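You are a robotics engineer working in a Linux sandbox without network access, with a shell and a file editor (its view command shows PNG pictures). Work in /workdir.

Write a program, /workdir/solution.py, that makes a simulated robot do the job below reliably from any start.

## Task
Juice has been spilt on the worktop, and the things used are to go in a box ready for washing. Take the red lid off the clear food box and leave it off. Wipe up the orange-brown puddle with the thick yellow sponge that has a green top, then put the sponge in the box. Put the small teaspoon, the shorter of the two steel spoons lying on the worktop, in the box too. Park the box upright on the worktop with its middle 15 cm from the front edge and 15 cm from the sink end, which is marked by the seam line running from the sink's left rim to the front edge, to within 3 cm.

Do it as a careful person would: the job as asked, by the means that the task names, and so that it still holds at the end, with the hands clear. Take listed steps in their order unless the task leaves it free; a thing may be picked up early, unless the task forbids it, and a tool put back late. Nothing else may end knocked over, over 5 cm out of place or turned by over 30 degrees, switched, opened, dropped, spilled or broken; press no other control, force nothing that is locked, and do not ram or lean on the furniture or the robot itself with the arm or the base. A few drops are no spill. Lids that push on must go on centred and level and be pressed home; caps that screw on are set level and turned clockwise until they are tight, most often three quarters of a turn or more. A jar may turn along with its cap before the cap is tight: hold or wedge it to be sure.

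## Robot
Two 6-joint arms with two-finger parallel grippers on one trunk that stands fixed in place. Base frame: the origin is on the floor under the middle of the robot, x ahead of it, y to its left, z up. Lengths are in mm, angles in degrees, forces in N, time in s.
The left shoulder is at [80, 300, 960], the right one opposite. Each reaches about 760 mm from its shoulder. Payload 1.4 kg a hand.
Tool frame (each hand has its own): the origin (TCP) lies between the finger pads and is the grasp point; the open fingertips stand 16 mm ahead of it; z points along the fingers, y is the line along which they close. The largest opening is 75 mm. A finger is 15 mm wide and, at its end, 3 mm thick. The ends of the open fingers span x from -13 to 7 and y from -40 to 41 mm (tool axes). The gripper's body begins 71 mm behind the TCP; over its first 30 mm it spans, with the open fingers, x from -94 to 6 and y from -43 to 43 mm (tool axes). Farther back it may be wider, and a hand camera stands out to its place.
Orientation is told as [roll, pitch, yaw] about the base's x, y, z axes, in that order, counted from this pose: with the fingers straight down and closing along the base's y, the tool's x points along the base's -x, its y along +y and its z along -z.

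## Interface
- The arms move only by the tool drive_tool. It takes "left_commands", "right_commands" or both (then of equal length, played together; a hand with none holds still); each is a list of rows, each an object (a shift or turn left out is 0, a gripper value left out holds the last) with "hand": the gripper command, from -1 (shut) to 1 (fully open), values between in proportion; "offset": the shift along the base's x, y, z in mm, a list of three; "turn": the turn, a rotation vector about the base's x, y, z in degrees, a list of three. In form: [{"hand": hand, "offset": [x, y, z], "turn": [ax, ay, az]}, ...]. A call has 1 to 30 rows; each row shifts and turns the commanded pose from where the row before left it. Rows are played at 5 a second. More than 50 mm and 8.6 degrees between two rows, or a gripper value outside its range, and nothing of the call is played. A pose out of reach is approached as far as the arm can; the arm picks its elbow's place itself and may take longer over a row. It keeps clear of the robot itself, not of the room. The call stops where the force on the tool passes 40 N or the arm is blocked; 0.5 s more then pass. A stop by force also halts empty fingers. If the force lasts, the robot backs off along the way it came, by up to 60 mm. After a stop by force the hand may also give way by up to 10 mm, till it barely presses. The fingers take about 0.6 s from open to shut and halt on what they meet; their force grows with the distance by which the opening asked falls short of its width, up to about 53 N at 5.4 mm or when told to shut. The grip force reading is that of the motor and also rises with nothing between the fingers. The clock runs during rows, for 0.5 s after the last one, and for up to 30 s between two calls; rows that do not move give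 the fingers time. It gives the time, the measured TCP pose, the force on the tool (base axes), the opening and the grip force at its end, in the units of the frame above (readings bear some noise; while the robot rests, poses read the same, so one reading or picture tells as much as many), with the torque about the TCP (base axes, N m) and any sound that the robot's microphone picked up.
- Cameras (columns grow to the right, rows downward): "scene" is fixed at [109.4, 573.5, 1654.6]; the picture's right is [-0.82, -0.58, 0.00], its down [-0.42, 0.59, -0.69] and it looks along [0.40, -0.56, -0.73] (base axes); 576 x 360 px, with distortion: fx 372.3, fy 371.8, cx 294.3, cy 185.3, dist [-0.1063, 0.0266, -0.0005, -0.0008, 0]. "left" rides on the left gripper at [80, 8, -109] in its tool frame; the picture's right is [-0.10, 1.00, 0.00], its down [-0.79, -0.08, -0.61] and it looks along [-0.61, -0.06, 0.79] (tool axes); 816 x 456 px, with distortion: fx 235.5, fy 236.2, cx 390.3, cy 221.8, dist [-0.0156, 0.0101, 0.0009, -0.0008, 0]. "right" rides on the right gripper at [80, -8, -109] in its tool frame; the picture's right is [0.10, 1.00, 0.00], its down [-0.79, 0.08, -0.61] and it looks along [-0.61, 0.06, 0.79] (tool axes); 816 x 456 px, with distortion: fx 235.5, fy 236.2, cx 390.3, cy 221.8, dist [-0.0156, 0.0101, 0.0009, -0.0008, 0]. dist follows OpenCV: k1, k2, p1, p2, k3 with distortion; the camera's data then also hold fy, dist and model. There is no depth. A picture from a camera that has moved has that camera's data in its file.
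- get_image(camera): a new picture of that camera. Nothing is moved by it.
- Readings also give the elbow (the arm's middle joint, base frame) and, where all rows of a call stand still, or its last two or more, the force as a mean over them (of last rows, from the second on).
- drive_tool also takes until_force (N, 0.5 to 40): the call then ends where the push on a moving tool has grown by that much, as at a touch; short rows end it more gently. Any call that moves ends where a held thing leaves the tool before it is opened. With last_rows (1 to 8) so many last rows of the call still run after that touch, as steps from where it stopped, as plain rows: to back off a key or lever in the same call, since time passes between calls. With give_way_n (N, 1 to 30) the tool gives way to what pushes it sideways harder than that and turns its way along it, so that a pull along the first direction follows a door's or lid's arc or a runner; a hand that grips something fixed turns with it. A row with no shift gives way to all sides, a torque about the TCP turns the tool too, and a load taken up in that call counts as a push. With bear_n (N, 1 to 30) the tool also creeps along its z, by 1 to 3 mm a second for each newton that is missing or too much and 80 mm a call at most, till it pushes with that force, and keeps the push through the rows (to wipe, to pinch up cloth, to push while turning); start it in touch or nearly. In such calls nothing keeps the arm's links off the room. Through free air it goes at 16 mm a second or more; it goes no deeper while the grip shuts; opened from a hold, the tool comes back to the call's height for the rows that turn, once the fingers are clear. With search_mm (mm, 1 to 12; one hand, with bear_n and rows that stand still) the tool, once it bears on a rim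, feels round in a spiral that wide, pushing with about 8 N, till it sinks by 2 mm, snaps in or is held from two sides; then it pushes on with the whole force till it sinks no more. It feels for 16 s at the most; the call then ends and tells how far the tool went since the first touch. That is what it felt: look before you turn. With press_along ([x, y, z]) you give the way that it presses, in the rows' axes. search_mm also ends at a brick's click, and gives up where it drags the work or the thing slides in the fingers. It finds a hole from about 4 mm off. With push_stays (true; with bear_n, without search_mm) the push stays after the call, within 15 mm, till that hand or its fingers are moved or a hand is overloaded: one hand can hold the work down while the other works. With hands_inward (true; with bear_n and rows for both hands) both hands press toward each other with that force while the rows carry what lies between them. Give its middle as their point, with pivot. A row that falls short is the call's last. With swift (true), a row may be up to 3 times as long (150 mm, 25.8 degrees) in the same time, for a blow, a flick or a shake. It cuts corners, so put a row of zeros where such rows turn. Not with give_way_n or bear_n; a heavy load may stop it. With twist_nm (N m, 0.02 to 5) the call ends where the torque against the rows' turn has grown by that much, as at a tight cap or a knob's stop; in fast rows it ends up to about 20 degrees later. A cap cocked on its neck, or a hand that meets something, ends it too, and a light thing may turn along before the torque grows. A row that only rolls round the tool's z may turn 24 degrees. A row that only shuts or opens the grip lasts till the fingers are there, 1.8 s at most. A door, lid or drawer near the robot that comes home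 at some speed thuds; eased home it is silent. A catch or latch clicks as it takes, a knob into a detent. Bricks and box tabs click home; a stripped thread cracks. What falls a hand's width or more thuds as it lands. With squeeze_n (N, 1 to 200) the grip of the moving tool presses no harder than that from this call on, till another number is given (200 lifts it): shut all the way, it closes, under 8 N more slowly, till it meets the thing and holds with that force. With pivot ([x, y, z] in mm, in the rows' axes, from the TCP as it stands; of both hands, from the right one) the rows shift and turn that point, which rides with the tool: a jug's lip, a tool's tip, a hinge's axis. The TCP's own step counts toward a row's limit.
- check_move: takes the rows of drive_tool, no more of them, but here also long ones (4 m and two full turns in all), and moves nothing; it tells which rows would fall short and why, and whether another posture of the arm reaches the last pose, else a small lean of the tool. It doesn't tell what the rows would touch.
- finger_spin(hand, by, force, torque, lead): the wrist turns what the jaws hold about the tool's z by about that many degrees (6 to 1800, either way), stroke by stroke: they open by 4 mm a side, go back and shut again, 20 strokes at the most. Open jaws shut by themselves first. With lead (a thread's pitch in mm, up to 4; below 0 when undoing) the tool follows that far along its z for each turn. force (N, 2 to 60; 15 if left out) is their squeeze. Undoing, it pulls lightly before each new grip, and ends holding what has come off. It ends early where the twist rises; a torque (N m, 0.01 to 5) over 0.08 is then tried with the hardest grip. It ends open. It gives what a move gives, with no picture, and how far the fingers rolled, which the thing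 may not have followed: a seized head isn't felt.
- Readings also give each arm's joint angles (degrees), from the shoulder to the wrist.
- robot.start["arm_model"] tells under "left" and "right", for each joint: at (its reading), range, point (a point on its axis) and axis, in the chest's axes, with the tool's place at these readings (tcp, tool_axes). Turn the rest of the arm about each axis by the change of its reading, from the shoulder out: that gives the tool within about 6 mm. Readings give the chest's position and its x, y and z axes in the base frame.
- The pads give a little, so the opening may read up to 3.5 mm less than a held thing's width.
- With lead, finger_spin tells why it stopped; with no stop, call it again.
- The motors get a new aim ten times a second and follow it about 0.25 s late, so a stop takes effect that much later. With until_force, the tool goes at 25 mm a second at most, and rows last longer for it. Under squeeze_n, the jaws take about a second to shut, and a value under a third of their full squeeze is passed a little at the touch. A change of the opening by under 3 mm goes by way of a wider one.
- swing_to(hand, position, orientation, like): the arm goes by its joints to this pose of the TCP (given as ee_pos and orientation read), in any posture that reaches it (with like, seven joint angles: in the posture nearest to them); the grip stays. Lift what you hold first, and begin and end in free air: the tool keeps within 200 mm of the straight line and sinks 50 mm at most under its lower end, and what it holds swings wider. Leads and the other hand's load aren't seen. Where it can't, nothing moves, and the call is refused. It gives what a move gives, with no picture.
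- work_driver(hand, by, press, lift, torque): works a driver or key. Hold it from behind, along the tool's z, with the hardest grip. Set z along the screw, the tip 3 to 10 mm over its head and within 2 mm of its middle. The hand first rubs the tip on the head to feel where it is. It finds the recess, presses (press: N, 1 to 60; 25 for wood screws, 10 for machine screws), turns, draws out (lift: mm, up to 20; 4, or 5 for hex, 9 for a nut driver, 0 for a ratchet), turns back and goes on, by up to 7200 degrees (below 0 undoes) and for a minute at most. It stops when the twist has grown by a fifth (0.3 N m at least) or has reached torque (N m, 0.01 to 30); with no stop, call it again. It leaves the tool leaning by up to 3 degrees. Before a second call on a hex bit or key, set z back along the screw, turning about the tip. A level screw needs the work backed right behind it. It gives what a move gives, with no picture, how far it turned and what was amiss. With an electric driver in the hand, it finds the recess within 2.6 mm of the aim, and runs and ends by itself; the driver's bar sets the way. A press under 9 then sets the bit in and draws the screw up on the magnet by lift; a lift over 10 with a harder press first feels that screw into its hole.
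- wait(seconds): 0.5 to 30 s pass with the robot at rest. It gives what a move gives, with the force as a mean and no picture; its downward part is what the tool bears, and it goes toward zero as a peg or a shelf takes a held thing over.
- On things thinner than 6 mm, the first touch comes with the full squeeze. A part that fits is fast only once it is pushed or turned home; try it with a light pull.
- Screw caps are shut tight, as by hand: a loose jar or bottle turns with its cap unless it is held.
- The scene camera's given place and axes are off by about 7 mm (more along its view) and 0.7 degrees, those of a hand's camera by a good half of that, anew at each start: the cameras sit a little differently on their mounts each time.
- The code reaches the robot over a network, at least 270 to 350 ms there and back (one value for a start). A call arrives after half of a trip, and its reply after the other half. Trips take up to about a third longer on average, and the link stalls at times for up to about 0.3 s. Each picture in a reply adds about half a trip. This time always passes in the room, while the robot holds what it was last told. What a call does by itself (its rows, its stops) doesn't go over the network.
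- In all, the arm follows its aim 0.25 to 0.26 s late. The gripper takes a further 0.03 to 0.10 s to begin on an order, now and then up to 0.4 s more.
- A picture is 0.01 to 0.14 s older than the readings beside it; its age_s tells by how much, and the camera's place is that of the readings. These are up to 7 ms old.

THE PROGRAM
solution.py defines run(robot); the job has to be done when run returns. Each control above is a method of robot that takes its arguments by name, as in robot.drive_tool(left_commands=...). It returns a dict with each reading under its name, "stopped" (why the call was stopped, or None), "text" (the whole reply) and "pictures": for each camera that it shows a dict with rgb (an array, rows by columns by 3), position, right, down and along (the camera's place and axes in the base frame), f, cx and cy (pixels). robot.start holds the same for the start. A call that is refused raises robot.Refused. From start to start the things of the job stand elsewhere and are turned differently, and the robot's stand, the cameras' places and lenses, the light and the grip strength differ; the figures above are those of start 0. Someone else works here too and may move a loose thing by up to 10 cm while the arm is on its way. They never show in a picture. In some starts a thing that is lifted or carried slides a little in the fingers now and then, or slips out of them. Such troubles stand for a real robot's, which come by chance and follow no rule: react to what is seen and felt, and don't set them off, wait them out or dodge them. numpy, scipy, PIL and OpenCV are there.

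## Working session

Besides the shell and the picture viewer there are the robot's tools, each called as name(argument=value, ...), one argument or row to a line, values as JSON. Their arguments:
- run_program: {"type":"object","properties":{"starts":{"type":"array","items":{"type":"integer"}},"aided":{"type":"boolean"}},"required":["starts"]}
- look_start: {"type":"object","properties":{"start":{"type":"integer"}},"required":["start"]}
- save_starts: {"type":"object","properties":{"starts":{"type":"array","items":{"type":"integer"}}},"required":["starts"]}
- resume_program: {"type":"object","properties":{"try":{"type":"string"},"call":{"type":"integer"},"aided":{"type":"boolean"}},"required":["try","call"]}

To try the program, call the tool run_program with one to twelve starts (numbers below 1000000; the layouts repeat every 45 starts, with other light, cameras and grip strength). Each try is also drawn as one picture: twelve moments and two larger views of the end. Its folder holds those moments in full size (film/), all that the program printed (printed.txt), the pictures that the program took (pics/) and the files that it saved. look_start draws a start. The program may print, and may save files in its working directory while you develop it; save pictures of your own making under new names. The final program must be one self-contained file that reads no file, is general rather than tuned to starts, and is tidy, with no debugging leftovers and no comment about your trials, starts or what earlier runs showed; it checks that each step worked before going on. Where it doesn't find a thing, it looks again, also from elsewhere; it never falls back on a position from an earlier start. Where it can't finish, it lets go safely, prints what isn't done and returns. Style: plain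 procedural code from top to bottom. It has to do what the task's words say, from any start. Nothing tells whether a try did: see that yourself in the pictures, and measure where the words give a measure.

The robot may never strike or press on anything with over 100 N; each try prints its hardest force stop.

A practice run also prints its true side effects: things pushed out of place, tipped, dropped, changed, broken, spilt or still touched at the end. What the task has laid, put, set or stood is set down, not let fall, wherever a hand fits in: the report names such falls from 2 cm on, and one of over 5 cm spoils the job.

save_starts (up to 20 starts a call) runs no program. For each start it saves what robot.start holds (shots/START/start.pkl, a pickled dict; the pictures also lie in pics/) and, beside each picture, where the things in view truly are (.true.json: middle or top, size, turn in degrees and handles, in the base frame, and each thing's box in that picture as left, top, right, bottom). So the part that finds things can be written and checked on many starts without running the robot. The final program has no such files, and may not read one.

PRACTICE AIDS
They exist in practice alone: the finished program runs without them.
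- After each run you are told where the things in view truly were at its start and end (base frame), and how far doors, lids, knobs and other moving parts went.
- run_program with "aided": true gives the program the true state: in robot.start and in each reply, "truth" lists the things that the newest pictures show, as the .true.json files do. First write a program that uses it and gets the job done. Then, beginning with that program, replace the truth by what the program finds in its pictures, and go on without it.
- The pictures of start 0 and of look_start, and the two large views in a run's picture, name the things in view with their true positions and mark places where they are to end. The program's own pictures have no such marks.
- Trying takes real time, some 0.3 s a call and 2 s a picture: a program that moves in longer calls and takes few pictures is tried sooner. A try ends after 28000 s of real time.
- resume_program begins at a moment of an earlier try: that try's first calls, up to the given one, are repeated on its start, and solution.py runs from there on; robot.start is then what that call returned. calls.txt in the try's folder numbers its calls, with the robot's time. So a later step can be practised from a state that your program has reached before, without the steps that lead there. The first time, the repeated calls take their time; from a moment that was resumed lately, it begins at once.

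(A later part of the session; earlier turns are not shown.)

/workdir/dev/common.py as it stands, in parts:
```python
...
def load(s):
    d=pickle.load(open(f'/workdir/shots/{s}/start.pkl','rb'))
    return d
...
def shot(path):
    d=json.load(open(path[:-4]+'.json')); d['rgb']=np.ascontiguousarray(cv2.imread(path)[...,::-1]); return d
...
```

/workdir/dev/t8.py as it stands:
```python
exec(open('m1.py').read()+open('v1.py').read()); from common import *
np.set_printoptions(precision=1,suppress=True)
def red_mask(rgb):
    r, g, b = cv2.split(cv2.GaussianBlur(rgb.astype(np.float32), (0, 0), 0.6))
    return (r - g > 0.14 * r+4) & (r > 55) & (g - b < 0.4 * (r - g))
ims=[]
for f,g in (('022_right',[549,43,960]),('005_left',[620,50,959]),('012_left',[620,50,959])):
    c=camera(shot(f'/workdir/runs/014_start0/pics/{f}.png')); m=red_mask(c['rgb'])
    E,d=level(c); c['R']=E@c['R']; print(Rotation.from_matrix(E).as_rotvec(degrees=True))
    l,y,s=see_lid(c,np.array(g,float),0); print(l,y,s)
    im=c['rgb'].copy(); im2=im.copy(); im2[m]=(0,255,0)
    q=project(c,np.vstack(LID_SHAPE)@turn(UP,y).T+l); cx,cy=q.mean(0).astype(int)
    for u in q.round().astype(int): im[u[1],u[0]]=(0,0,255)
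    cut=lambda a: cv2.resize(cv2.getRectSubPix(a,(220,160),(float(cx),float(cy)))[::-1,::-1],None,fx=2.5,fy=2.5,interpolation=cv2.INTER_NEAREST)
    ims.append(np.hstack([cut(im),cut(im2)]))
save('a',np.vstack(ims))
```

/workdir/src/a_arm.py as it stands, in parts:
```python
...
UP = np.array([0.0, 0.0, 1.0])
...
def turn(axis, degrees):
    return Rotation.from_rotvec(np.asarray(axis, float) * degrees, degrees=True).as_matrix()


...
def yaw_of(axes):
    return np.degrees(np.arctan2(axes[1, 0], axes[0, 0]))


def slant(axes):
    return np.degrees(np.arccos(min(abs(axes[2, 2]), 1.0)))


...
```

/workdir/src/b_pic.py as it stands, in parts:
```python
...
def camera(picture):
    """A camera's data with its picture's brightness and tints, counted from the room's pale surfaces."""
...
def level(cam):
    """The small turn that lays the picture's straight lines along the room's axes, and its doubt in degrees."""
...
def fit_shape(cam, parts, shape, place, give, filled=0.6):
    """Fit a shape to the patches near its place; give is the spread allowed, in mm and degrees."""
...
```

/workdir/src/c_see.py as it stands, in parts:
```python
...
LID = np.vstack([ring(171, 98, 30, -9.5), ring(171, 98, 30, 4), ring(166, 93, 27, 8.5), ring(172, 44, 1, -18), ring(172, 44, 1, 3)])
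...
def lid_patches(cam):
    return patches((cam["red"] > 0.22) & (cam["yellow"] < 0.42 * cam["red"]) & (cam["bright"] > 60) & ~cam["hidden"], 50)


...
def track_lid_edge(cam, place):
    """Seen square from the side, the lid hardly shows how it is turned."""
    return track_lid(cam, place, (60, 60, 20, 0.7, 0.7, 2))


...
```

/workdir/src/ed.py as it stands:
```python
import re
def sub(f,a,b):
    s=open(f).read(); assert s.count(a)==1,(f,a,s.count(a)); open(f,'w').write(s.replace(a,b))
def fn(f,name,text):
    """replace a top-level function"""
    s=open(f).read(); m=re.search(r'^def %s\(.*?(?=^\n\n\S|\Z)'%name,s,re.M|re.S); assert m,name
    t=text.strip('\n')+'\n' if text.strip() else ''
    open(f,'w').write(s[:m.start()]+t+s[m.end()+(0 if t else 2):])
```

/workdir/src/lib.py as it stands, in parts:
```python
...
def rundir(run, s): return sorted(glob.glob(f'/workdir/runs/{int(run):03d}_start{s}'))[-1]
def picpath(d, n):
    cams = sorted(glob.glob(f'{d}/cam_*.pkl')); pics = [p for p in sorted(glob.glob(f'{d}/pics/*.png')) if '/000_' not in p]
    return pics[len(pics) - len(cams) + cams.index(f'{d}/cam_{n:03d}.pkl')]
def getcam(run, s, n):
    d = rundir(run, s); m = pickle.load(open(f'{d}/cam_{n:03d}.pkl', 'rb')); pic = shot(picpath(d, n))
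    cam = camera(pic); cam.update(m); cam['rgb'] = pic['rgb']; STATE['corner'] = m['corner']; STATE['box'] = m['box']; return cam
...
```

```bash
cd /workdir/src; sed -n 281,530p d_job.py; cat z_dbg.py; cat lib.py sm.py lg.sh sh.py mk.sh
```

```text
def park_box():
    rest("left")
    for attempt in range(5):
        box = find_box("right")
        goal = STATE["corner"] + [150, 150, 30]
        if apart(box[0], goal) < 40:
            cam = peer("right", goal - [30, 70, 0], 280)
            corner, seen = see_marks(cam), track_box(cam, box)
            if corner is not None and seen:
                goal = box[0] + corner + [150, 150, 0] - seen[0]
            if apart(box[0], goal) < (10 if attempt < 3 else 20):
                return
        slide_box("right", box, (goal, turn(UP, 10)))
    raise RuntimeError("the box did not come to its place")


# ---------------------------------------------------------------- the sponge

SPONGE_TILT = 42


def aligned(side, place):
    """The same place with its x axis pointing away from the arm."""
    azimuth = bearing(side, place[0])
    return place[0], turn(UP, azimuth + half_turn(yaw_of(place[1]) - azimuth))


def has_sponge():
    return "right" in STATE["held"] and STATE["reply"]["right_gripper_force"] > 2


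def topple_sponge(sponge):
    """Push a standing sponge over onto its yellow side."""
    way = -sponge[1][:, 2] * [1, 1, 0] / np.hypot(*sponge[1][:2, 2])
    height = np.max(SPONGE @ sponge[1][2]) * UP * 0.55
    stroke = [fingertip("right", sponge[0] + height + way * d, 70) for d in (-50, 30)]
    if travel("right", *stroke[0], 0):
        trace("right", stroke[1:], 8)


def take_sponge(spot):
    for attempt in range(8):
        release("right", 75)
        sponge = find("sponge", "right", see_sponge, spot)
        spot = sponge[0]
        if slant(sponge[1]) > 25:
            topple_sponge(sponge)
            continue
        centre, axes = aligned("right", sponge)
        off = yaw_of(axes) - bearing("right", centre)
        holds = [(np.array([back, 0, 10.0]), hand_axes(-np.sign(off) * skew, SPONGE_TILT)) for back, skew in ((0, 0), (-8, 0), (-8, 8))]
        hold = next((hold for hold in holds if reachable("right", *holding((centre, axes), hold), 20)), None)
        if hold is None or abs(off) > 55 or not lens_clear(*holding((centre, axes), hold)):
            out = heading(bearing("right", centre))
            shift = -out * np.clip(apart(centre, BASE["right"]) - 570, 25, 150)
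            drag("right", (centre, axes), track_sponge, [0, -20 * np.sin(np.radians(off)), 13], 75, shift, -np.clip(off, -45, 45))
            spot = centre + shift
            continue
        sponge = close_in("right", (centre, axes), track_sponge, hold, ((-45, 0, 70), (-12, 0, 30)), 75)
        if sponge and take_hold("right", upright(sponge), hold, width=28):
            back_off("right", 50 * UP)
            if has_sponge():
                return hold
    raise RuntimeError("the sponge could not be picked up")


def wipe(points):
    """Rub the sponge over the points in overlapping strokes."""
    yaw = yaw_of(STATE["box"][1]) / 2
    local = points @ turn(UP, yaw)
    (x0, y0, _), (x1, y1, _) = local.min(0), local.max(0)
    inset = min(10, (y1 - y0) / 2)
    lanes = np.linspace(y0 + inset, y1 - inset, 1 + int(np.ceil((y1 - y0 - 2 * inset) / 28)))
    ends = [x1 + 18, x0 - 18]
    path = [turn(UP, yaw) @ [x, y, STATE["held"]["right"]] for k, y in enumerate(lanes) for x in ends[::(-1) ** k]]
    axes = hand_axes(yaw, SPONGE_TILT)
    if travel("right", path[0] + 40 * UP, axes, height=TOP + 110) and trace("right", [(path[0], axes)], 12, -3 * UP):
        for a, b in zip(path, path[1:]):
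            if not trace("right", [((a + b) / 2, axes), (b, axes)], 15, -3 * UP) and not has_sponge():
                break
    trace("right", [(pose("right")[0] + 35 * UP, axes)])


def wipe_puddle(puddle):
    """Wipe until no juice is seen; gives the hold by which the sponge is still held."""
    hold, left_over = None, [puddle[1]]
    spot = puddle[0] + [160, -30, 0]
    for attempt in range(7):
        if not has_sponge():
            hold = take_sponge(spot)
        if attempt == 0:
            left_over = see_juice(peer("right", puddle[0] + [25, 0, 0], 190, width=None), puddle[0], 90, 8) or left_over
        wipe(np.vstack(left_over))
        spot = pose("right")[0]
        left_over = see_juice(peer("right", puddle[0] + [45, 0, 0], 190, width=None), puddle[0], 90, 8)
        if not left_over:
            return hold
    raise RuntimeError("some juice is left")


def load_sponge(hold):
    spot = pose("right")[0]
    for attempt in range(5):
        if not has_sponge():
            hold = take_sponge(spot)
        if attempt:
            rest("right")
            find_box("left")
            rest("left")
        inside = np.array([hold[0][0], 0, 22.0]), hold[1]
        box = close_in("right", STATE["box"], track_box, inside, ((0, 0, 68), (0, 0, 45)), None)
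        if box and has_sponge():
            trace("right", [holding(box, inside)], 8)
            for width in (42, 52, 60):
                trace("right", [holding(box, inside, (0, 0, 0.8 * (width - 42)))], 8, width=width)
            release("right", 64)
            back_off("right", 40 * UP)
        spot = pose("right")[0]
        if not has_sponge():
            box = find_box("right")
            if see_load(look("right"), box)[0] > 2000:
                return
    raise RuntimeError("the sponge did not go into the box")


# ---------------------------------------------------------------- the teaspoon

def has_spoon():
    return "left" in STATE["held"] and opening("left") > 0.6


def spoon_hold(spoon):
    """A hold across the handle; shutting fingers turn the spoon their way, so the hand may stand askew to it."""
    off = half_turn(yaw_of(spoon[1]) - bearing("left", spoon[0]))
    for skew in sorted(range(-45, 46, 5), key=abs):
        azimuth = bearing("left", spoon[0]) + off + skew - yaw_of(spoon[1])
        for tilt in (33, 38, 43):
            hold = np.array([-5, 0, 16.0]), hand_axes(azimuth, tilt)
            if abs(off + skew) <= 60 and reachable("left", *holding(spoon, hold, (0, 0, 25))) and lens_clear(*holding(spoon, hold)):
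                return hold
    return None


def take_spoon(spot):
    """Pick the teaspoon up; gives how far beyond its middle it is held, and the hand's tilt when it lies level."""
    for attempt in range(8):
        release("left", 75)
        spoon = find("teaspoon", "left", see_spoon, spot)
        spot, hold = spoon[0], spoon_hold(spoon)
        if hold is None:
            out = heading(bearing("left", spot))
            shift = -out * np.clip(apart(spot, BASE["left"]) - 560, 40, 130)
            along = -30 * (out @ spoon[1][:, 0])
            drag("left", spoon, track_spoon, spoon[1].T @ out * 6 + [along, 0, 4], 60, shift, 0)
            spot = spot + shift
            continue
        back = hold[1][:, 2] * [1, 1, 0]
        spoon = close_in("left", spoon, track_spoon, hold, (70 * UP - 50 * back, 28 * UP - 10 * back), 50)
        if spoon is None or not move("left", *holding(spoon, hold, 8 * UP), 10, 2):
            continue
        trace("left", [holding(spoon, hold)], 6, -1.5 * UP)
        STATE["held"]["left"] = pose("left")[0][2]
        grip("left", 0, 20)
        p, axes = pose("left")
        trace("left", [(p + 40 * UP, axes)])
        if has_spoon():
            return hold[0][0] * np.sign(hold[1][0, 2]), slant(axes)
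    raise RuntimeError("the teaspoon could not be picked up")


def dipped(grasp, angle, x, z):
    """The hold that has the teaspoon's near end at x and z in the box, and its far end raised."""
    return np.array([x, 0, z]) + turn([0, 1, 0], -angle) @ [55 + grasp[0], 0, 5], hand_axes(0, grasp[1] + angle)


def load_spoon():
    """Dip the teaspoon's near end into the box and draw it against the wall, so that the far end clears the rim."""
    spot = STATE["corner"] + [290, 490, 0]
    for attempt in range(5):
        if not has_spoon():
            grasp = take_spoon(spot)
        box = close_in("left", find_box("left", None), track_box, dipped(grasp, 18, -48, 17), ((0, 0, 55), (0, 0, 28)), None)
        if box and has_spoon():
            stages = ((18, -48, 17), (18, -66, 15), (18, -88, 15), (6, -87, 16))
            trace("left", [holding(box, dipped(grasp, *stage)) for stage in stages], 6)
            release("left", 16)
            back_off("left", 60 * UP)
        if not has_spoon():
            box = find_box("left")
            if see_load(look("left"), box)[1] > 300:
                return
    raise RuntimeError("the teaspoon did not go into the box")


# ---------------------------------------------------------------- the job

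def wake_up(robot):
    STATE.update(robot=robot, reply=robot.start)
    STATE["twist"]["scene"] = np.eye(3)
    for side in BASE:
        STATE["twist"][side], STATE["aim"][side] = np.eye(3), joints(side)
        STATE["mount"][side] = mount_error(camera(robot.start["pictures"][side]), *read_pose(side))
    for side in BASE:
        p, axes = pose(side)
        if p[2] < CLEAR - 30:
            move(side, np.r_[p[:2], CLEAR - 10], turn(np.cross(UP, heading(joints(side)[0])), -10) @ axes)


def let_go():
    """Lower what is held to the height that it was taken from, open the fingers and lift the hands clear."""
    for side, z in list(STATE["held"].items()):
        p, axes = pose(side)
        trace(side, [(np.r_[p[:2], z], axes)], 10)
        release(side, min(75, opening(side) + 40))
    for side in BASE:
        rest(side)


def run(robot):
    to_do = ["take the lid off", "wipe up the puddle", "put the sponge in the box", "put the teaspoon in the box", "park the box"]
    try:
        wake_up(robot)
        STATE["corner"] = find("seam", "right", see_marks, np.array([400.0, -230.0]))
        puddle = find("puddle", "right", see_puddle, STATE["corner"] + [170, 170, 0])
        take_lid_off(puddle)
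        to_do.pop(0)
        put_box("left", loading_place(puddle[1][:, 1].max() + 110), 20)
        rest("left")
        hold = wipe_puddle(puddle)
        to_do.pop(0)
        load_sponge(hold)
        to_do.pop(0)
        rest("right")
        load_spoon()
        to_do.pop(0)
        park_box()
        to_do.pop(0)
    except (RuntimeError, robot.Refused) as trouble:
        print("Stopped:", trouble)
        print("Not done:", "; ".join(to_do))
    let_go()


import pickle, os, copy, time
np.set_printoptions(precision=1, suppress=True, linewidth=220)
_N = [0, 0]
def _fmt(v):
    if isinstance(v, dict): return 'cam' if 'K' in v else str(list(v))
    if callable(v): return v.__name__
    if isinstance(v, tuple) and len(v) == 2 and getattr(v[1], 'shape', 0) == (3, 3):
        return '(%s y%.0f s%.0f)' % (np.round(v[0]).astype(int).tolist(), yaw_of(v[1]), slant(v[1]))
    if isinstance(v, np.ndarray): return str(np.round(v, 0).astype(int).tolist()) if v.size <= 4 else 'arr%s' % (v.shape,)
    if isinstance(v, (tuple, list)): return '[' + ','.join(_fmt(x) for x in v[:4]) + ']'
    if isinstance(v, float): return '%.2f' % v
    return str(v)
def _log(text):
    with open('log.txt', 'a') as f: f.write('%3d %5.0f %s%s\n' % (_N[0], STATE['reply']['time'] if 'reply' in STATE else 0, '  ' * _N[1], text))
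def _wrap(name, enter):
    f = globals()[name]
    def g(*a, **k):
        if enter:
            _log('> %s(%s)' % (name, ', '.join(_fmt(x) for x in a))); _N[1] += 1
            pickle.dump(({k: v for k, v in STATE.items() if k not in ('robot', 'reply')}, [x for x in a if not callable(x)]), open('st_%03d_%s.pkl' % (_N[0], name), 'wb'))
        try: r = f(*a, **k)
        finally: _N[1] -= enter
        if name == 'fit_box' and k == {} and a[2] not in (8,) and not STATE.get('dbgfit'): return r
        if name == 'fit_box': STATE['dbgfit'] = a[2] == 8
        if not enter or r is not None: _log('%s -> %s' % (name, _fmt(r)))
        return r
    g.__name__ = name; globals()[name] = g
for _n in 'take_lid_off pinch_lid pop_lid slide_shut_box peel_lid shift_lid lay_lid_aside put_box slide_box park_box take_sponge topple_sponge drag wipe wipe_puddle load_sponge take_spoon load_spoon let_go'.split():
    if _n in globals(): _wrap(_n, 1)
for _n in 'see_marks see_puddle see_juice see_lid track_lid track_tipped_lid see_sponge track_sponge see_box track_box fit_box see_spoon track_spoon see_room_for_lid see_load spoon_hold'.split():
    if _n in globals(): _wrap(_n, 0)
_best_of, _play, _look, _grip, _camera = best_of, play, look, grip, camera
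def best_of(fits, least):
    fits = list(fits)
    if fits and least not in (0.9, 0.85): _log('      score %.2f' % max(f[0] for f in fits))
    return _best_of(fits, least)
def play(rows, **options):
    ok = _play(rows, **options)
    for l in STATE['reply']['text'].split('\n'):
        if l.startswith(('heard', 'stopped')): _log('!! %s %s' % (list(rows), l[:170]))
    return ok
def grip(side, width, squeeze=200):
    r = _grip(side, width, squeeze); _log('grip %s %s -> %.1f f%.1f at %s' % (side, width, r, STATE['reply'][side + '_gripper_force'], _fmt(pose(side)[0]))); return r
def look(name):
    cam = _look(name); T = {t['name']: t for t in _LAST[0].get('truth', [])}
    pickle.dump(dict(R=cam['R'], t=cam['t'], name=name, truth=T, corner=STATE.get('corner'), box=STATE.get('box')), open('cam_%03d.pkl' % _N[0], 'wb'))
    _log('look %s %s  %s' % (name, _fmt(pose(name)[0]) if name != 'scene' else '', ' '.join('%s%s y%s t%s' % (n[:5], [int(x) for x in T[n]['centre']], T[n].get('yaw', ''), T[n].get('tilt', '')) for n in ('lid', 'food box', 'sponge', 'teaspoon') if n in T)))
    return cam
_LAST = [None]
class _Counted:
    def __init__(self, robot): self.r = robot; self.start = robot.start; self.Refused = robot.Refused
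    def __getattr__(self, name):
        def call(**k):
            _N[0] += 1; _LAST[0] = getattr(self.r, name)(**k); return _LAST[0]
        return call
_run = run
def run(robot):
    _run(_Counted(robot))
def restore(robot, path):
    state, args = pickle.load(open(path, 'rb')); STATE.update(state); STATE.update(robot=_Counted(robot), reply=robot.start); _N[0] = int(os.path.basename(path).split('_')[1]); return args
import pickle, json, glob, sys, time
for _f in 'a_arm b_pic c_see d_job'.split(): exec(compile(open(f'/workdir/src/{_f}.py').read(), _f + '.py', 'exec'))
exec(open('/workdir/dev/common.py').read())
np.set_printoptions(precision=1, suppress=True, linewidth=200)
for _s in (*BASE, 'scene'): STATE['twist'][_s] = np.eye(3)
def rundir(run, s): return sorted(glob.glob(f'/workdir/runs/{int(run):03d}_start{s}'))[-1]
def picpath(d, n):
    cams = sorted(glob.glob(f'{d}/cam_*.pkl')); pics = [p for p in sorted(glob.glob(f'{d}/pics/*.png')) if '/000_' not in p]
    return pics[len(pics) - len(cams) + cams.index(f'{d}/cam_{n:03d}.pkl')]
def getcam(run, s, n):
    d = rundir(run, s); m = pickle.load(open(f'{d}/cam_{n:03d}.pkl', 'rb')); pic = shot(picpath(d, n))
    cam = camera(pic); cam.update(m); cam['rgb'] = pic['rgb']; STATE['corner'] = m['corner']; STATE['box'] = m['box']; return cam
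def draw(im, cam, pts, colour=(255, 0, 255), k=1):
    for p in project(cam, pts): cv2.circle(im, tuple(int(round(x * k)) for x in p), 1, colour, -1)
import sys,re,glob,json,numpy as np,collections
# sm.py run : compact anomalies per start
for d in sorted(glob.glob(f'/workdir/runs/{int(sys.argv[1]):03d}_start*'),key=lambda d:int(d.split('start')[-1])):
    L=[re.sub(r' +',' ',l.strip()) for l in open(d+'/log.txt')]; ev=[]; cnt=collections.Counter(); sc=''
    for l in L:
        n=l.split()[0]; m=re.search(r'> (\w+)\(',l)
        if m and '->' not in l: cnt[m.group(1)]+=1
        if ' score ' in l: sc=l.split()[-1][1:]; continue
        m=re.search(r'(see|track)_(\w+) -> None',l)
        if m and m.group(2)!='marks': ev.append(f'{n}:{m.group(1)[0]}-{m.group(2)}{sc}')
        if '!!' in l and 'heard: pop' not in l: ev.append(n+':'+re.sub(r'stopped in row \d+ ','',l.split('] ')[1])[:48])
        sc=''
    norm=dict(pinch_lid=3,slide_box=2); extra=[f'{k}x{v}' for k,v in cnt.items() if v>norm.get(k,1) or k in('drag','topple_sponge')]
    print(d.split('start')[-1],L[-1].split()[1]+'s',' '.join(extra),'|',' '.join(ev)[:int(sys.argv[2]) if len(sys.argv)>2 else 330])
# lg.sh run start from to keep
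python3 - "$@" <<'P'
import sys,re,glob
a=sys.argv[1:]+['']*5
lo,hi=int(a[2] or 0),int(a[3] or 9999); last={}; s=''
for l in open(glob.glob(f'/workdir/runs/{int(a[0]):03d}_start{a[1]}/log.txt')[0]):
    n=int(l.split()[0]); l=re.sub(r' +',' ',l.strip()).replace(', ',',')
    if ' score ' in l: s=' s'+l.split()[-1][1:]; continue
    if ' look ' in l:
        def f(m):
            t=re.sub(r' y t$| t0$','',m.group(0).replace('.0','')); k=t[:3]
            if last.get(k)==t: return ''
            last[k]=t; return t
        l=re.sub(r'(lid|food |spong|teasp)\[.*?\] y\S* t\S*',f,l); l=re.sub(' +',' ',l)
        pend=l.strip()
        if lo<=n<=hi: print(('\n' if 1 else '')+pend,end='')
        continue
    if lo<=n<=hi:
        if re.match(r'\d+ \d+ (see|track)_',l): print(' |',re.sub(r'^\d+ \d+ (see_|track_)','',l).replace(' -> ','=').replace(' s0)',')')+s,end='')
        else: print('\n'+l[:110],end='')
    s=''
print()
P
import sys,glob,cv2,numpy as np
# sh.py run start calls cols scale
d=sorted(glob.glob(f'/workdir/runs/{int(sys.argv[1]):03d}_start{sys.argv[2]}'))[-1]
cams=sorted(glob.glob(f'{d}/cam_*.pkl')); pics=[p for p in sorted(glob.glob(f'{d}/pics/*.png')) if '/000_' not in p]
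pics=pics[len(pics)-len(cams):]
ns=[int(c[-7:-4]) for c in cams]; want=[]
for w in sys.argv[3].split(','):
    a,b=map(int,(w.split('-')*2)[:2]); want+=[n for n in ns if a<=n<=b]
cols=int(sys.argv[4]); sc=float(sys.argv[5]); ims=[]
for n in want:
    f=pics[ns.index(n)]; im=cv2.imread(f)
    if 'scene' not in f: im=im[::-1,::-1]
    else: im=cv2.copyMakeBorder(cv2.resize(im,(730,456)),0,0,43,43,cv2.BORDER_CONSTANT)
    if len(sys.argv)>6: x0,y0,x1,y1=map(int,sys.argv[6:10]); im=im[y0:y1,x0:x1]
    im=cv2.resize(im,None,fx=sc,fy=sc,interpolation=cv2.INTER_CUBIC if sc>1 else cv2.INTER_AREA).copy(); cv2.putText(im,'%d %s'%(n,f.split('_')[-1][:-4]),(3,14),0,.5,(255,0,0),1); ims.append(im)
while len(ims)%cols: ims.append(ims[0]*0)
cv2.imwrite('/workdir/v/a.png',np.vstack([np.hstack(ims[i:i+cols]) for i in range(0,len(ims),cols)])); print(len(want))
cd /workdir/src; cat a_arm.py b_pic.py c_see.py d_job.py "$@" > ../solution.py; python3 -m py_compile ../solution.py && echo built
```

```bash
cd /workdir/src; sh lg.sh 52 3 55 100; python3 sh.py 52 3 60-75 3 0.6; cat t8.py; cat /workdir/dev/common.py
```

```text
56 88 grip left 50 -> 49.4 f0.0 at [454,38,970]
57 89 pop_lid -> ([499,65,957] y-29 s0)
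57 89 > shift_lid(([499,65,957] y-29 s0))
62 98 look left [555,164,1009] lid[493,66,961] y-37 food [493,66,930] y-36 | lid=([498,60,954] y-37) s.00
65 102 look left [551,131,957] | lid=([504,56,957] y-37) s.89
69 107 look right [433,-34,1012] | lid=None s.59
74 116 look left [447,87,1046] | lid=([496,69,958] y-36 s1) s.98
74 116 > shift_lid(([496,69,958] y-36 s0))
78 124 look left [561,160,1004] | lid=([499,61,958] y-37) s.00
81 127 look left [552,130,962] | lid=([504,55,955] y-36) s.91
86 133 look right [438,-37,1013] | lid=None s.49
91 143 look left [452,93,1049] | lid=([496,70,958] y-36 s1) s.99
91 143 > shift_lid(([496,70,958] y-36 s0))
95 150 look left [562,160,1008] | lid=([499,61,958] y-37) s.00
98 153 look left [552,131,964] | lid=([503,56,955] y-37) s.92
4
exec(open('lib.py').read())
old={}; exec(open('a_arm.py').read()+open('/tmp/b_old.py').read(),old)
new_settle=settle; rng=np.random.default_rng(0); res={}
for s in (0,1,3,8,20,41):
    L=open(rundir(51,s)+'/log.txt').read().split('\n')
    for l in L:
        m=re.match(r'\s*(\d+).*track_(lid|tipped_lid|sponge) -> \(\[(.*?)\] y(\S+) s(\d+)',l)
        if not m or (s==41 and int(m[1]) in (39,42,45) and 0): continue
        if m[2]=='lid' and int(m[1])%2: continue
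        cam=getcam(51,s,int(m[1])); c=np.array(eval(m[3]),float); yaw=float(m[4])
        if m[2]=='tipped_lid':
            T=cam['truth']['lid']; yaw=T['yaw']
            if apart(c,T['centre'])>18: c=np.array([537,73,949.])
        if m[2]=='lid' and int(m[5])>5: continue
        for k in range(3):
            d=rng.normal(0,1,4)*[9,9,8,3]; R=turn(UP,yaw+d[3])
            if m[2]=='tipped_lid': R=R@turn([1,0,0],-76)
            for name,st in (('old',old['settle']),('new',new_settle)):
                settle=st; t=time.time(); p=globals()['track_'+m[2]](cam,(c+d[:3],R))
                e=99 if p is None else np.linalg.norm(p[0]-c); res.setdefault((m[2],name),[]).append((e,time.time()-t))
                if e>10 and name=='new': print(s,m[1],m[2],round(e),end='; ')
print()
for k,v in res.items(): v=np.array(v); print(k,len(v),np.percentile(v[:,0],[50,90,97]),(v[:,0]>10).sum(),'%.2fs'%v[:,1].mean())
import pickle, json, numpy as np, cv2
def load(s):
    d=pickle.load(open(f'/workdir/shots/{s}/start.pkl','rb'))
    return d
def truth(s):
    T={}
    for c in ('left','right','scene'):
        for t in json.load(open(f'/workdir/shots/{s}/pics/000_{c}.true.json'))['things']:
            T[t['name']]=t
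    return T
def save(name,rgb): cv2.imwrite(f'/workdir/v/{name}.png',np.ascontiguousarray(rgb[...,::-1]))
def shot(path):
    d=json.load(open(path[:-4]+'.json')); d['rgb']=np.ascontiguousarray(cv2.imread(path)[...,::-1]); return d
def recam(c0,camera):
    return camera(dict(rgb=c0['rgb'],f=c0['K'][0,0],fy=c0['K'][1,1],cx=c0['K'][0,2],cy=c0['K'][1,2],dist=c0['dist'],position=c0['t'],right=c0['R'][:,0],down=c0['R'][:,1],along=c0['R'][:,2]))
```

View /workdir/v/a.png

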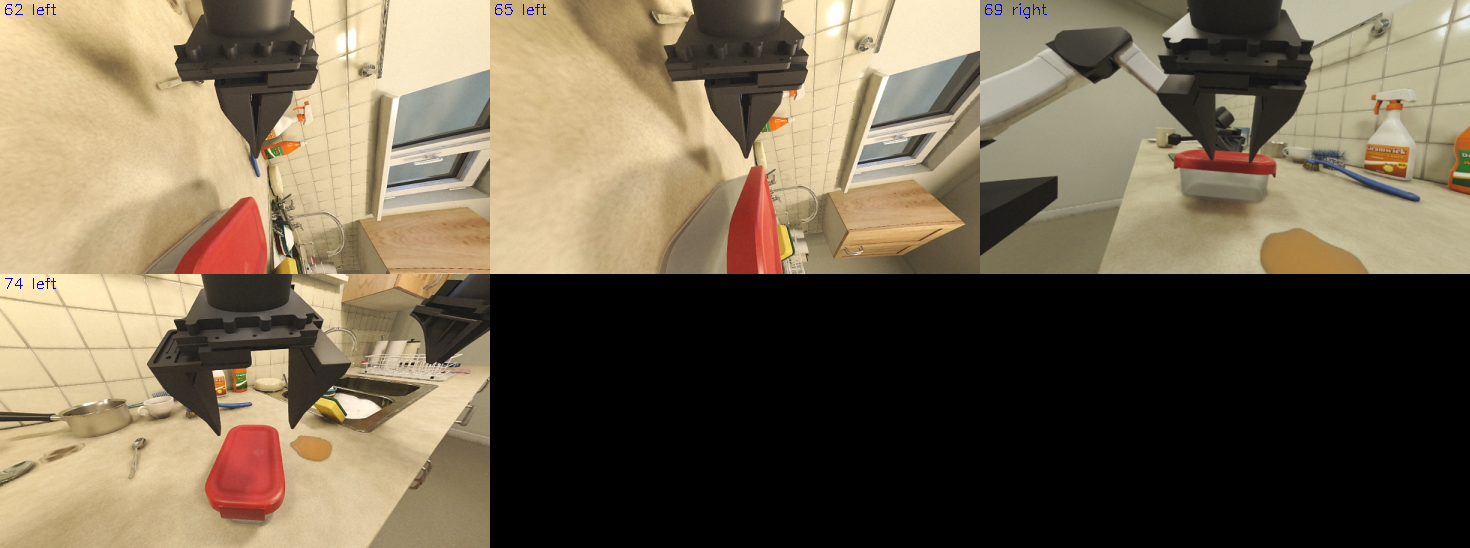

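```bash
cd /workdir/src; cat > t9.py <<'E'
exec(open('lib.py').read())
cases=[]
for d in sorted(glob.glob('/workdir/runs/052_start*')):
    s=int(d.split('start')[-1]); L=open(d+'/log.txt').read().split('\n'); last=None; inshift=False; n=0
    for i,l in enumerate(L):
        if '> shift_lid' in l: inshift=True
        elif 'shift_lid ->' in l or '> ' in l and '->' not in l: inshift=False
        m=re.match(r'\s*(\d+).*track_lid -> \(\[(.*?)\] y(\S+)',l)
        if inshift and 'look right' in l and last is not None and n<3:
            cases.append((s,int(l.split()[0]),last)); n+=1
        if m: last=(np.array(eval(m[2]),float),turn(UP,float(m[3])))
print(len(cases))
for s,n,place in cases:
    cam=getcam(52,s,n); P=lid_patches(cam); out=''
    for give in ((60,60,20,.7,.7,2),(60,60,20,3,3,2),(60,60,20,3,3,5),(60,60,20,5,5,8)):
        sc,pl=fit_shape(cam,P,LID,place,give); out+=' | %.2f %s y%.0f s%.1f'%(sc,(pl[0]-place[0]).round(),yaw_of(pl[1])-yaw_of(place[1]),slant(pl[1]))
    T=cam['truth'].get('lid',{})
    print(s,n,out,T.get('tilt'))
E
python3 t9.py
```

```text
28
3 69  | 0.58 [-14.  18.  24.] y1 s0.6 | 1.00 [-14.  18.  24.] y0 s3.2 | 1.00 [-14.  18.  24.] y1 s3.1 | 1.00 [-14.  18.  24.] y0 s3.3 0
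3 86  | 0.50 [-14.  21.  25.] y1 s0.6 | 0.99 [-14.  21.  25.] y0 s3.8 | 0.99 [-14.  21.  25.] y1 s3.7 | 0.99 [-14.  21.  25.] y0 s4.1 0
3 103  | 0.49 [-12.  18.  25.] y1 s0.6 | 0.97 [-12.  18.  26.] y0 s3.8 | 0.97 [-12.  18.  26.] y1 s3.6 | 0.97 [-12.  18.  26.] y1 s3.9 0
52 67  | 0.39 [ 4. 10. 13.] y1 s0.3 | 0.98 [ 3. 10. 14.] y0 s4.7 | 0.98 [ 4. 10. 14.] y1 s4.5 | 0.99 [ 4. 10. 14.] y1 s4.8 0
52 82  | 0.38 [ 1. 11. 12.] y1 s0.5 | 0.98 [ 1. 10. 13.] y0 s5.0 | 0.98 [ 1. 10. 13.] y1 s4.9 | 0.98 [ 1. 11. 13.] y0 s5.2 0
52 96  | 0.41 [ 2. 13. 10.] y1 s0.5 | 0.98 [ 1. 12. 13.] y0 s5.2 | 0.99 [ 1. 12. 13.] y1 s5.1 | 0.99 [ 1. 13. 13.] y0 s5.4 0
54 76  | 0.97 [ 2. 10.  5.] y1 s0.4 | 0.98 [ 2. 10.  5.] y0 s1.3 | 0.98 [ 2. 10.  5.] y1 s1.2 | 0.98 [ 2. 10.  5.] y1 s1.3 0
54 78  | 0.80 [-1.  0. -0.] y0 s0.7 | 0.99 [-1.  0. -0.] y0 s2.2 | 0.99 [-1.  0. -0.] y1 s2.2 | 0.99 [-1.  0. -1.] y1 s2.5 0
55 67  | 0.50 [-4. 10. 11.] y1 s0.4 | 1.00 [-5. 10. 11.] y0 s3.2 | 1.00 [-4. 10. 11.] y1 s3.0 | 1.00 [-4. 11. 11.] y1 s3.2 0
55 83  | 0.67 [-3.  8.  7.] y1 s0.5 | 1.00 [-3.  8.  8.] y0 s2.6 | 1.00 [-3.  8.  8.] y1 s2.5 | 1.00 [-3.  8.  8.] y1 s2.6 0
55 85  | 0.74 [-3.  0. -0.] y0 s0.4 | 0.99 [-3.  0. -0.] y0 s2.0 | 0.99 [-3.  0. -0.] y0 s2.0 | 0.99 [-3.  0. -0.] y0 s2.3 0
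56 70  | 0.97 [-11.   6.   2.] y0 s0.2 | 0.98 [-11.   6.   2.] y0 s0.5 | 0.98 [-11.   6.   2.] y1 s0.4 | 0.98 [-11.   6.   2.] y1 s0.4 0
56 72  | 0.97 [-1. -0. -0.] y-0 s0.1 | 0.95 [-1. -1. -0.] y-0 s0.5 | 0.95 [-1. -1. -0.] y-0 s0.5 | 0.95 [-1. -1. -1.] y-0 s0.6 0
58 75  | 0.98 [-6. 10.  4.] y1 s0.5 | 0.99 [-6. 10.  4.] y0 s1.1 | 1.00 [-6. 10.  4.] y1 s1.0 | 1.00 [-6. 10.  4.] y1 s1.0 0
58 78  | 0.85 [-0. -0.  0.] y0 s0.4 | 0.99 [-0. -0.  0.] y0 s1.4 | 0.99 [-0. -0.  0.] y0 s1.4 | 0.99 [-0. -0.  0.] y0 s1.7 0
59 75  | 1.00 [-7.  2. -4.] y0 s0.1 | 1.00 [-7.  2. -4.] y0 s0.4 | 1.00 [-7.  2. -4.] y0 s0.3 | 1.00 [-7.  2. -4.] y1 s0.3 0
59 78  | 0.82 [-2.  1. -4.] y-0 s0.7 | 0.99 [-2.  1. -3.] y0 s1.7 | 0.99 [-2.  1. -3.] y0 s1.7 | 0.99 [-2.  1. -3.] y1 s1.8 0
60 76  | 1.00 [15. 12. -4.] y1 s0.3 | 1.00 [15. 13. -4.] y0 s0.7 | 1.00 [15. 13. -4.] y0 s0.7 | 1.00 [15. 13. -4.] y0 s0.7 0
60 79  | 0.68 [-0. -1.  1.] y0 s0.4 | 1.00 [-0. -1. -0.] y0 s1.9 | 1.00 [-0. -1. -0.] y0 s1.9 | 1.00 [-0. -1. -0.] y1 s2.2 0
61 71  | 0.51 [ 3. 18. 13.] y1 s0.4 | 0.99 [ 3. 18. 14.] y0 s3.6 | 0.99 [ 3. 18. 14.] y1 s3.4 | 0.99 [ 3. 18. 14.] y1 s3.9 0
61 85  | 1.00 [ 2. 16.  8.] y1 s0.5 | 1.00 [ 2. 17.  8.] y0 s1.3 | 1.00 [ 2. 17.  8.] y1 s1.3 | 1.00 [ 2. 17.  8.] y1 s1.3 0
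61 87  | 0.70 [-3.  1.  0.] y0 s0.3 | 1.00 [-3.  1. -1.] y0 s2.0 | 1.00 [-3.  1. -1.] y0 s2.0 | 0.97 [-3.  1. -1.] y0 s2.2 0
69 65  | 0.93 [ 7. 11.  3.] y1 s0.5 | 0.98 [ 7. 11.  3.] y0 s1.6 | 0.99 [ 7. 11.  3.] y0 s1.5 | 0.99 [ 7. 11.  3.] y0 s1.6 0
69 68  | 0.93 [ 0. -1. -1.] y0 s0.4 | 1.00 [-0. -1. -2.] y-0 s1.5 | 1.00 [-0. -1. -2.] y-0 s1.5 | 1.00 [-0. -1. -2.] y-0 s1.7 0
73 69  | 0.99 [ 1. 12.  2.] y0 s0.2 | 1.00 [ 1. 12.  2.] y0 s0.5 | 1.00 [ 1. 12.  2.] y0 s0.4 | 1.00 [ 1. 12.  2.] y1 s0.4 0
73 72  | 1.00 [ 2. -2.  1.] y0 s0.2 | 1.00 [ 2. -2.  1.] y-0 s1.0 | 1.00 [ 2. -2.  1.] y-0 s1.0 | 1.00 [ 2. -2.  1.] y0 s1.2 0
76 66  | 0.84 [2. 7. 5.] y1 s0.5 | 1.00 [2. 8. 6.] y0 s1.9 | 1.00 [2. 8. 6.] y1 s1.9 | 1.00 [2. 8. 6.] y0 s2.0 0
76 69  | 0.70 [-1.  1.  0.] y0 s0.5 | 0.92 [-1.  1.  0.] y-0 s2.1 | 0.93 [-2.  1.  0.] y-1 s2.0 | 0.92 [-2.  1. -0.] y-1 s2.6 0
```

```bash
cd /workdir/src; cat > t10.py <<'E'
exec(open('lib.py').read())
for s,n in ((3,69),(3,86),(52,67),(52,82),(55,67),(61,71),(61,85),(56,70),(59,75)):
    d=rundir(52,s); pic=shot(picpath(d,n)); cam=camera(pic); m=pickle.load(open(f'{d}/cam_{n:03d}.pkl','rb'))
    tw,doubt=level(cam); used=m['R']@cam['R'].T
    print(s,n,Rotation.from_matrix(tw).as_rotvec(degrees=True),round(doubt,2),'used',Rotation.from_matrix(used).as_rotvec(degrees=True))
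E
python3 t10.py; python3 sh.py 52 52 67 1 1.5
```

```text
3 69 [-3.  -0.4 -0.9] 0.1 used [-3.  -0.4 -0.9]
3 86 [-2.9 -0.8 -1.1] 0.09 used [-2.9 -0.8 -1.1]
52 67 [-0.9 -0.5 -3.1] 0.13 used [-0.9 -0.5 -3.1]
52 82 [-1.3 -1.  -3. ] 0.14 used [-1.3 -1.  -3. ]
55 67 [ 0.  -1.9  0.5] 0.13 used [ 0.  -1.9  0.5]
61 71 [-1.1 -1.4 -1.9] 0.09 used [-1.1 -1.4 -1.9]
61 85 [-1.6  1.2 -1.7] 0.15 used [-1.6  1.2 -1.7]
56 70 [-2.4 -5.1  2.6] 0.1 used [-2.4 -5.1  2.6]
59 75 [ 1.6 -2.8  1.4] 0.21 used [ 1.6 -2.8  1.4]
1
```

View /workdir/v/a.png

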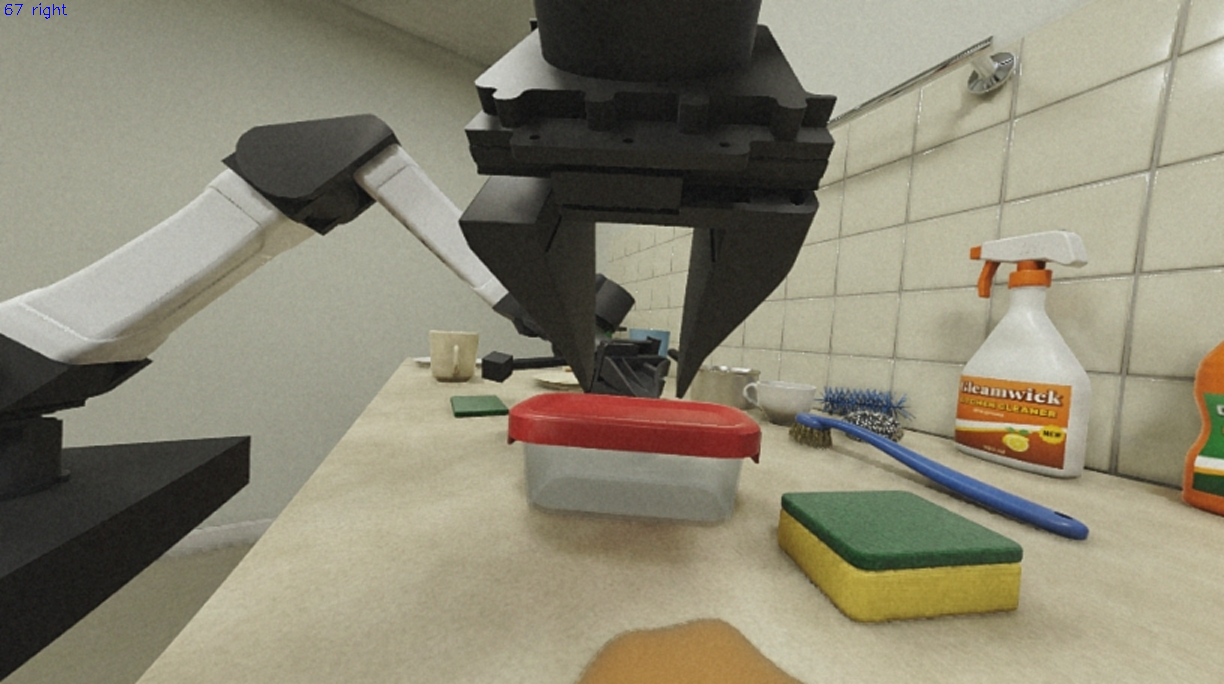

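```bash
cd /workdir/src; python3 - <<'E'
from ed import *
sub('c_see.py','(60, 60, 20, 0.7, 0.7, 2))','(60, 60, 20, 3, 3, 2))')
E
sh lg.sh 52 73 85 230 | cut -c1-200
```

```text
87 143 look left [362,80,981] | lid=([457,137,969] y-27 s11) s.97
89 145 look left [379,96,970] | lid=([458,138,968] y-27 s11) s.96
92 152 grip left 0 -> 19.0 f8.1 at [400,112,976]
92 152 pinch_lid -> ([458,138,968] y-27 s0)
94 156 grip left 0 -> 16.0 f52.8 at [401,113,1021]
95 156 look left [401,113,1021] lid[461,137,1008] y-28 t8
95 156 fit_box -> [0.15,([457,131,983] y-31 s0)]
95 156 fit_box -> [0.32,([503,116,933] y-29 s0)]
99 165 grip left 0 -> 16.7 f6.7 at [471,558,972]
100 167 grip left 26 -> 25.7 f0.2 at [468,557,962]
101 170 lay_lid_aside -> True
105 176 look left [428,546,1051] lid[505,602,913] y-6 t3 | lid=([505,605,920] y-4 s1) s.88
105 176 > put_box(left,([497,112,930] y23 s0),20)
107 180 look left [452,126,1042] | box=([508,111,936] y-31) s.56
107 180 > slide_box(left,([508,111,936] y-31 s0),([497,112,930] y23 s0))
109 183 look left [499,164,1045] | box=([509,111,935] y-32) s.49
112 186 look left [523,150,997] | box=([510,111,936] y-30) s.53
115 193 grip left 0 -> 7.3 f21.4 at [532,145,968]
118 199 grip left 30 -> 30.0 f0.0 at [481,148,964]
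122 204 look left [453,128,1044] food [500,110,930] y23 | box=([497,107,936] y23) s.47
122 204 put_box -> ([497,107,936] y23 s0)
123 208 > wipe_puddle([[545,-44,900],arr(2601,3)])
123 208 > take_sponge([705,-74,900])
124 209 grip right 75 -> 75.0 f0.1 at [402,-372,1089]
126 212 look right [504,-144,1092] | sponge=([671,-130,923] y62) s.95
126 212 > drag(right,([671,-130,923] y62 s0),track_sponge,[0,-14.44,13],75,[-62,-17,0],-45.00)
128 216 look right [638,-149,1019] | sponge=([674,-129,929] y62) s.95
131 219 look right [678,-139,976] | sponge=([674,-126,927] y62) s.96
135 228 grip right 75 -> 74.6 f0.1 at [616,-139,979]
138 233 look right [499,-178,1057] spong[614,-140,916] | sponge=([611,-141,924] y-154) s.90
141 236 look right [566,-162,999] | sponge=([611,-141,924] y26) s.84
144 240 look right [598,-146,961] | sponge=([611,-137,921] y25) s.72
147 246 grip right 28 -> 29.8 f10.8 at [612,-136,934]
148 247 take_sponge -> ([0,0,10] y180 s42)
151 250 look right [486,-83,1045] spong[487,-86,1028] | juice=[arr(2316,3)]
151 250 > wipe(arr(2316,3))
165 276 look right [509,-84,1053] spong[510,-85,1037] | juice=[]
165 276 wipe_puddle -> ([0,0,10] y180 s42)
165 276 > load_sponge(([0,0,10] y180 s42))
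167 278 look right [483,94,1028] spong[486,90,1009] | box=([496,115,939] y23) s.37
170 281 look right [492,112,1004] spong[497,106,985] | box=([495,117,939] y22) s.34
175 294 grip right 64 -> 48.8 f0.0 at [494,116,967]
179 299 look right [413,32,1073] food [414,29,1053] y44 t6 spong[415,31,1058] | box=([435,152,929] y77) s.27
180 299 look right [413,32,1073] spong[415,30,1058] | load=[0,0]
180 299 > take_sponge([484,106,994])
181 302 grip right 75 -> 49.2 f0.1 at [413,32,1072]
183 303 look right [403,26,1064] food [404,22,1043] y44 t7 spong[406,23,1048] | sponge=None
185 306 look right [266,36,1132] food [269,30,1112] y20 t3 spong[271,30,1117] | sponge=None
186 306 look scene | sponge=([216,-70,940] y-155 s53) s.66
187 306 look left [392,408,1089] | sponge=None
189 311 look right [210,-109,1080] food [210,-116,1064] y82 t24 spong[211,-112,1069] | sponge=None
191 313 look right [101,-83,1030] food [103,-94,1012] y80 t28 spong[104,-90,1017] | sponge=None
193 316 look right [298,-77,1029] food [295,-84,1013] y45 t28 spong[298,-81,1017] | sponge=None
195 318 look right [211,39,1031] food [211,29,1013] y67 t27 spong[213,33,1018] | sponge=None
196 318 look right [211,39,1031] | sponge=None
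198 321 look right [112,21,1056] food [115,10,1037] y82 t28 spong[116,15,1042] | sponge=None
199 321 look right [112,21,1056] | sponge=None
199 321 > let_go()
```

```bash
cd /workdir/src; d=/workdir/runs/052_start73; ls $d; sed -n 170,180p $d/calls.txt | cut -c1-250; python3 sh.py 52 73 167-180 2 0.8; for s in 54 55 56 58 59 60 61 69 76; do sh lg.sh 52 $s | grep -B1 'grip right 64' | cut -c1-150; done
```

```text
calls.txt
cam_004.pkl
cam_006.pkl
cam_008.pkl
cam_011.pkl
cam_013.pkl
cam_016.pkl
cam_019.pkl
cam_029.pkl
cam_031.pkl
cam_034.pkl
cam_040.pkl
cam_043.pkl
cam_046.pkl
cam_062.pkl
cam_065.pkl
cam_069.pkl
cam_072.pkl
cam_084.pkl
cam_087.pkl
cam_089.pkl
cam_095.pkl
cam_105.pkl
cam_107.pkl
cam_109.pkl
cam_112.pkl
cam_122.pkl
cam_126.pkl
cam_128.pkl
cam_131.pkl
cam_138.pkl
cam_141.pkl
cam_144.pkl
cam_151.pkl
cam_165.pkl
cam_167.pkl
cam_170.pkl
cam_179.pkl
cam_180.pkl
cam_183.pkl
cam_185.pkl
cam_186.pkl
cam_187.pkl
cam_189.pkl
cam_191.pkl
cam_193.pkl
cam_195.pkl
cam_196.pkl
cam_198.pkl
cam_199.pkl
film
film.png
log.txt
pics
printed.txt
solution.py
st_006_take_lid_off.pkl
st_011_pinch_lid.pkl
st_011_slide_shut_box.pkl
st_025_pinch_lid.pkl
st_025_pop_lid.pkl
st_038_peel_lid.pkl
st_057_shift_lid.pkl
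st_080_lay_lid_aside.pkl
st_080_pinch_lid.pkl
st_105_put_box.pkl
st_107_slide_box.pkl
st_123_take_sponge.pkl
st_123_wipe_puddle.pkl
st_126_drag.pkl
st_151_wipe.pkl
st_165_load_sponge.pkl
st_180_take_sponge.pkl
st_199_let_go.pkl
170 281.7 s get_image
171 284.1 s drive_tool
172 285.7 s drive_tool
173 286.8 s drive_tool
174 288.3 s drive_tool
175 294.4 s drive_tool
176 295.8 s drive_tool
177 297.1 s drive_tool
178 298.6 s drive_tool
179 298.9 s get_image
180 300.5 s get_image
4
164 270 look right [444,18,1007] spong[450,15,989] | box=([444,17,941] y17) s.43
169 278 grip right 64 -> 64.4 f0.0 at [445,17,978]
174 278 look right [446,113,1006] spong[448,110,980] | box=([444,110,943] y28) s.34
179 287 grip right 64 -> 63.5 f0.0 at [447,109,984]
181 296 look right [442,-6,997] spong[445,-2,986] | box=([443,-8,930] y14) s.36
186 305 grip right 64 -> 64.0 f0.0 at [443,-9,966]
193 306 look right [448,-3,998] spong[447,2,986] | box=([445,-6,931] y14) s.32
198 314 grip right 64 -> 64.2 f0.0 at [446,-5,971]
180 294 look right [440,-8,998] spong[439,-3,988] | box=([441,-9,929] y15) s.34
185 302 grip right 64 -> 64.3 f0.1 at [443,-9,966]
177 296 look right [440,65,998] spong[449,68,979] | box=([442,69,934] y21) s.37
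182 306 grip right 64 -> 63.6 f1.4 at [434,65,969]
--
245 405 look right [423,116,1005] spong[424,118,983] | box=([424,118,937] y36) s.24
250 414 grip right 64 -> 64.0 f0.0 at [424,118,973]
186 290 look right [450,25,1005] spong[457,19,986] | box=([448,25,939] y16) s.31
191 299 grip right 64 -> 63.9 f0.0 at [449,26,977]
166 272 look right [500,78,1010] spong[508,72,984] | box=([497,77,943] y18) s.28
171 281 grip right 64 -> 63.4 f0.7 at [496,77,981]
182 294 look right [449,53,1002] spong[456,53,985] | box=([448,54,936] y19) s.28
187 303 grip right 64 -> 63.6 f0.0 at [450,54,977]
```

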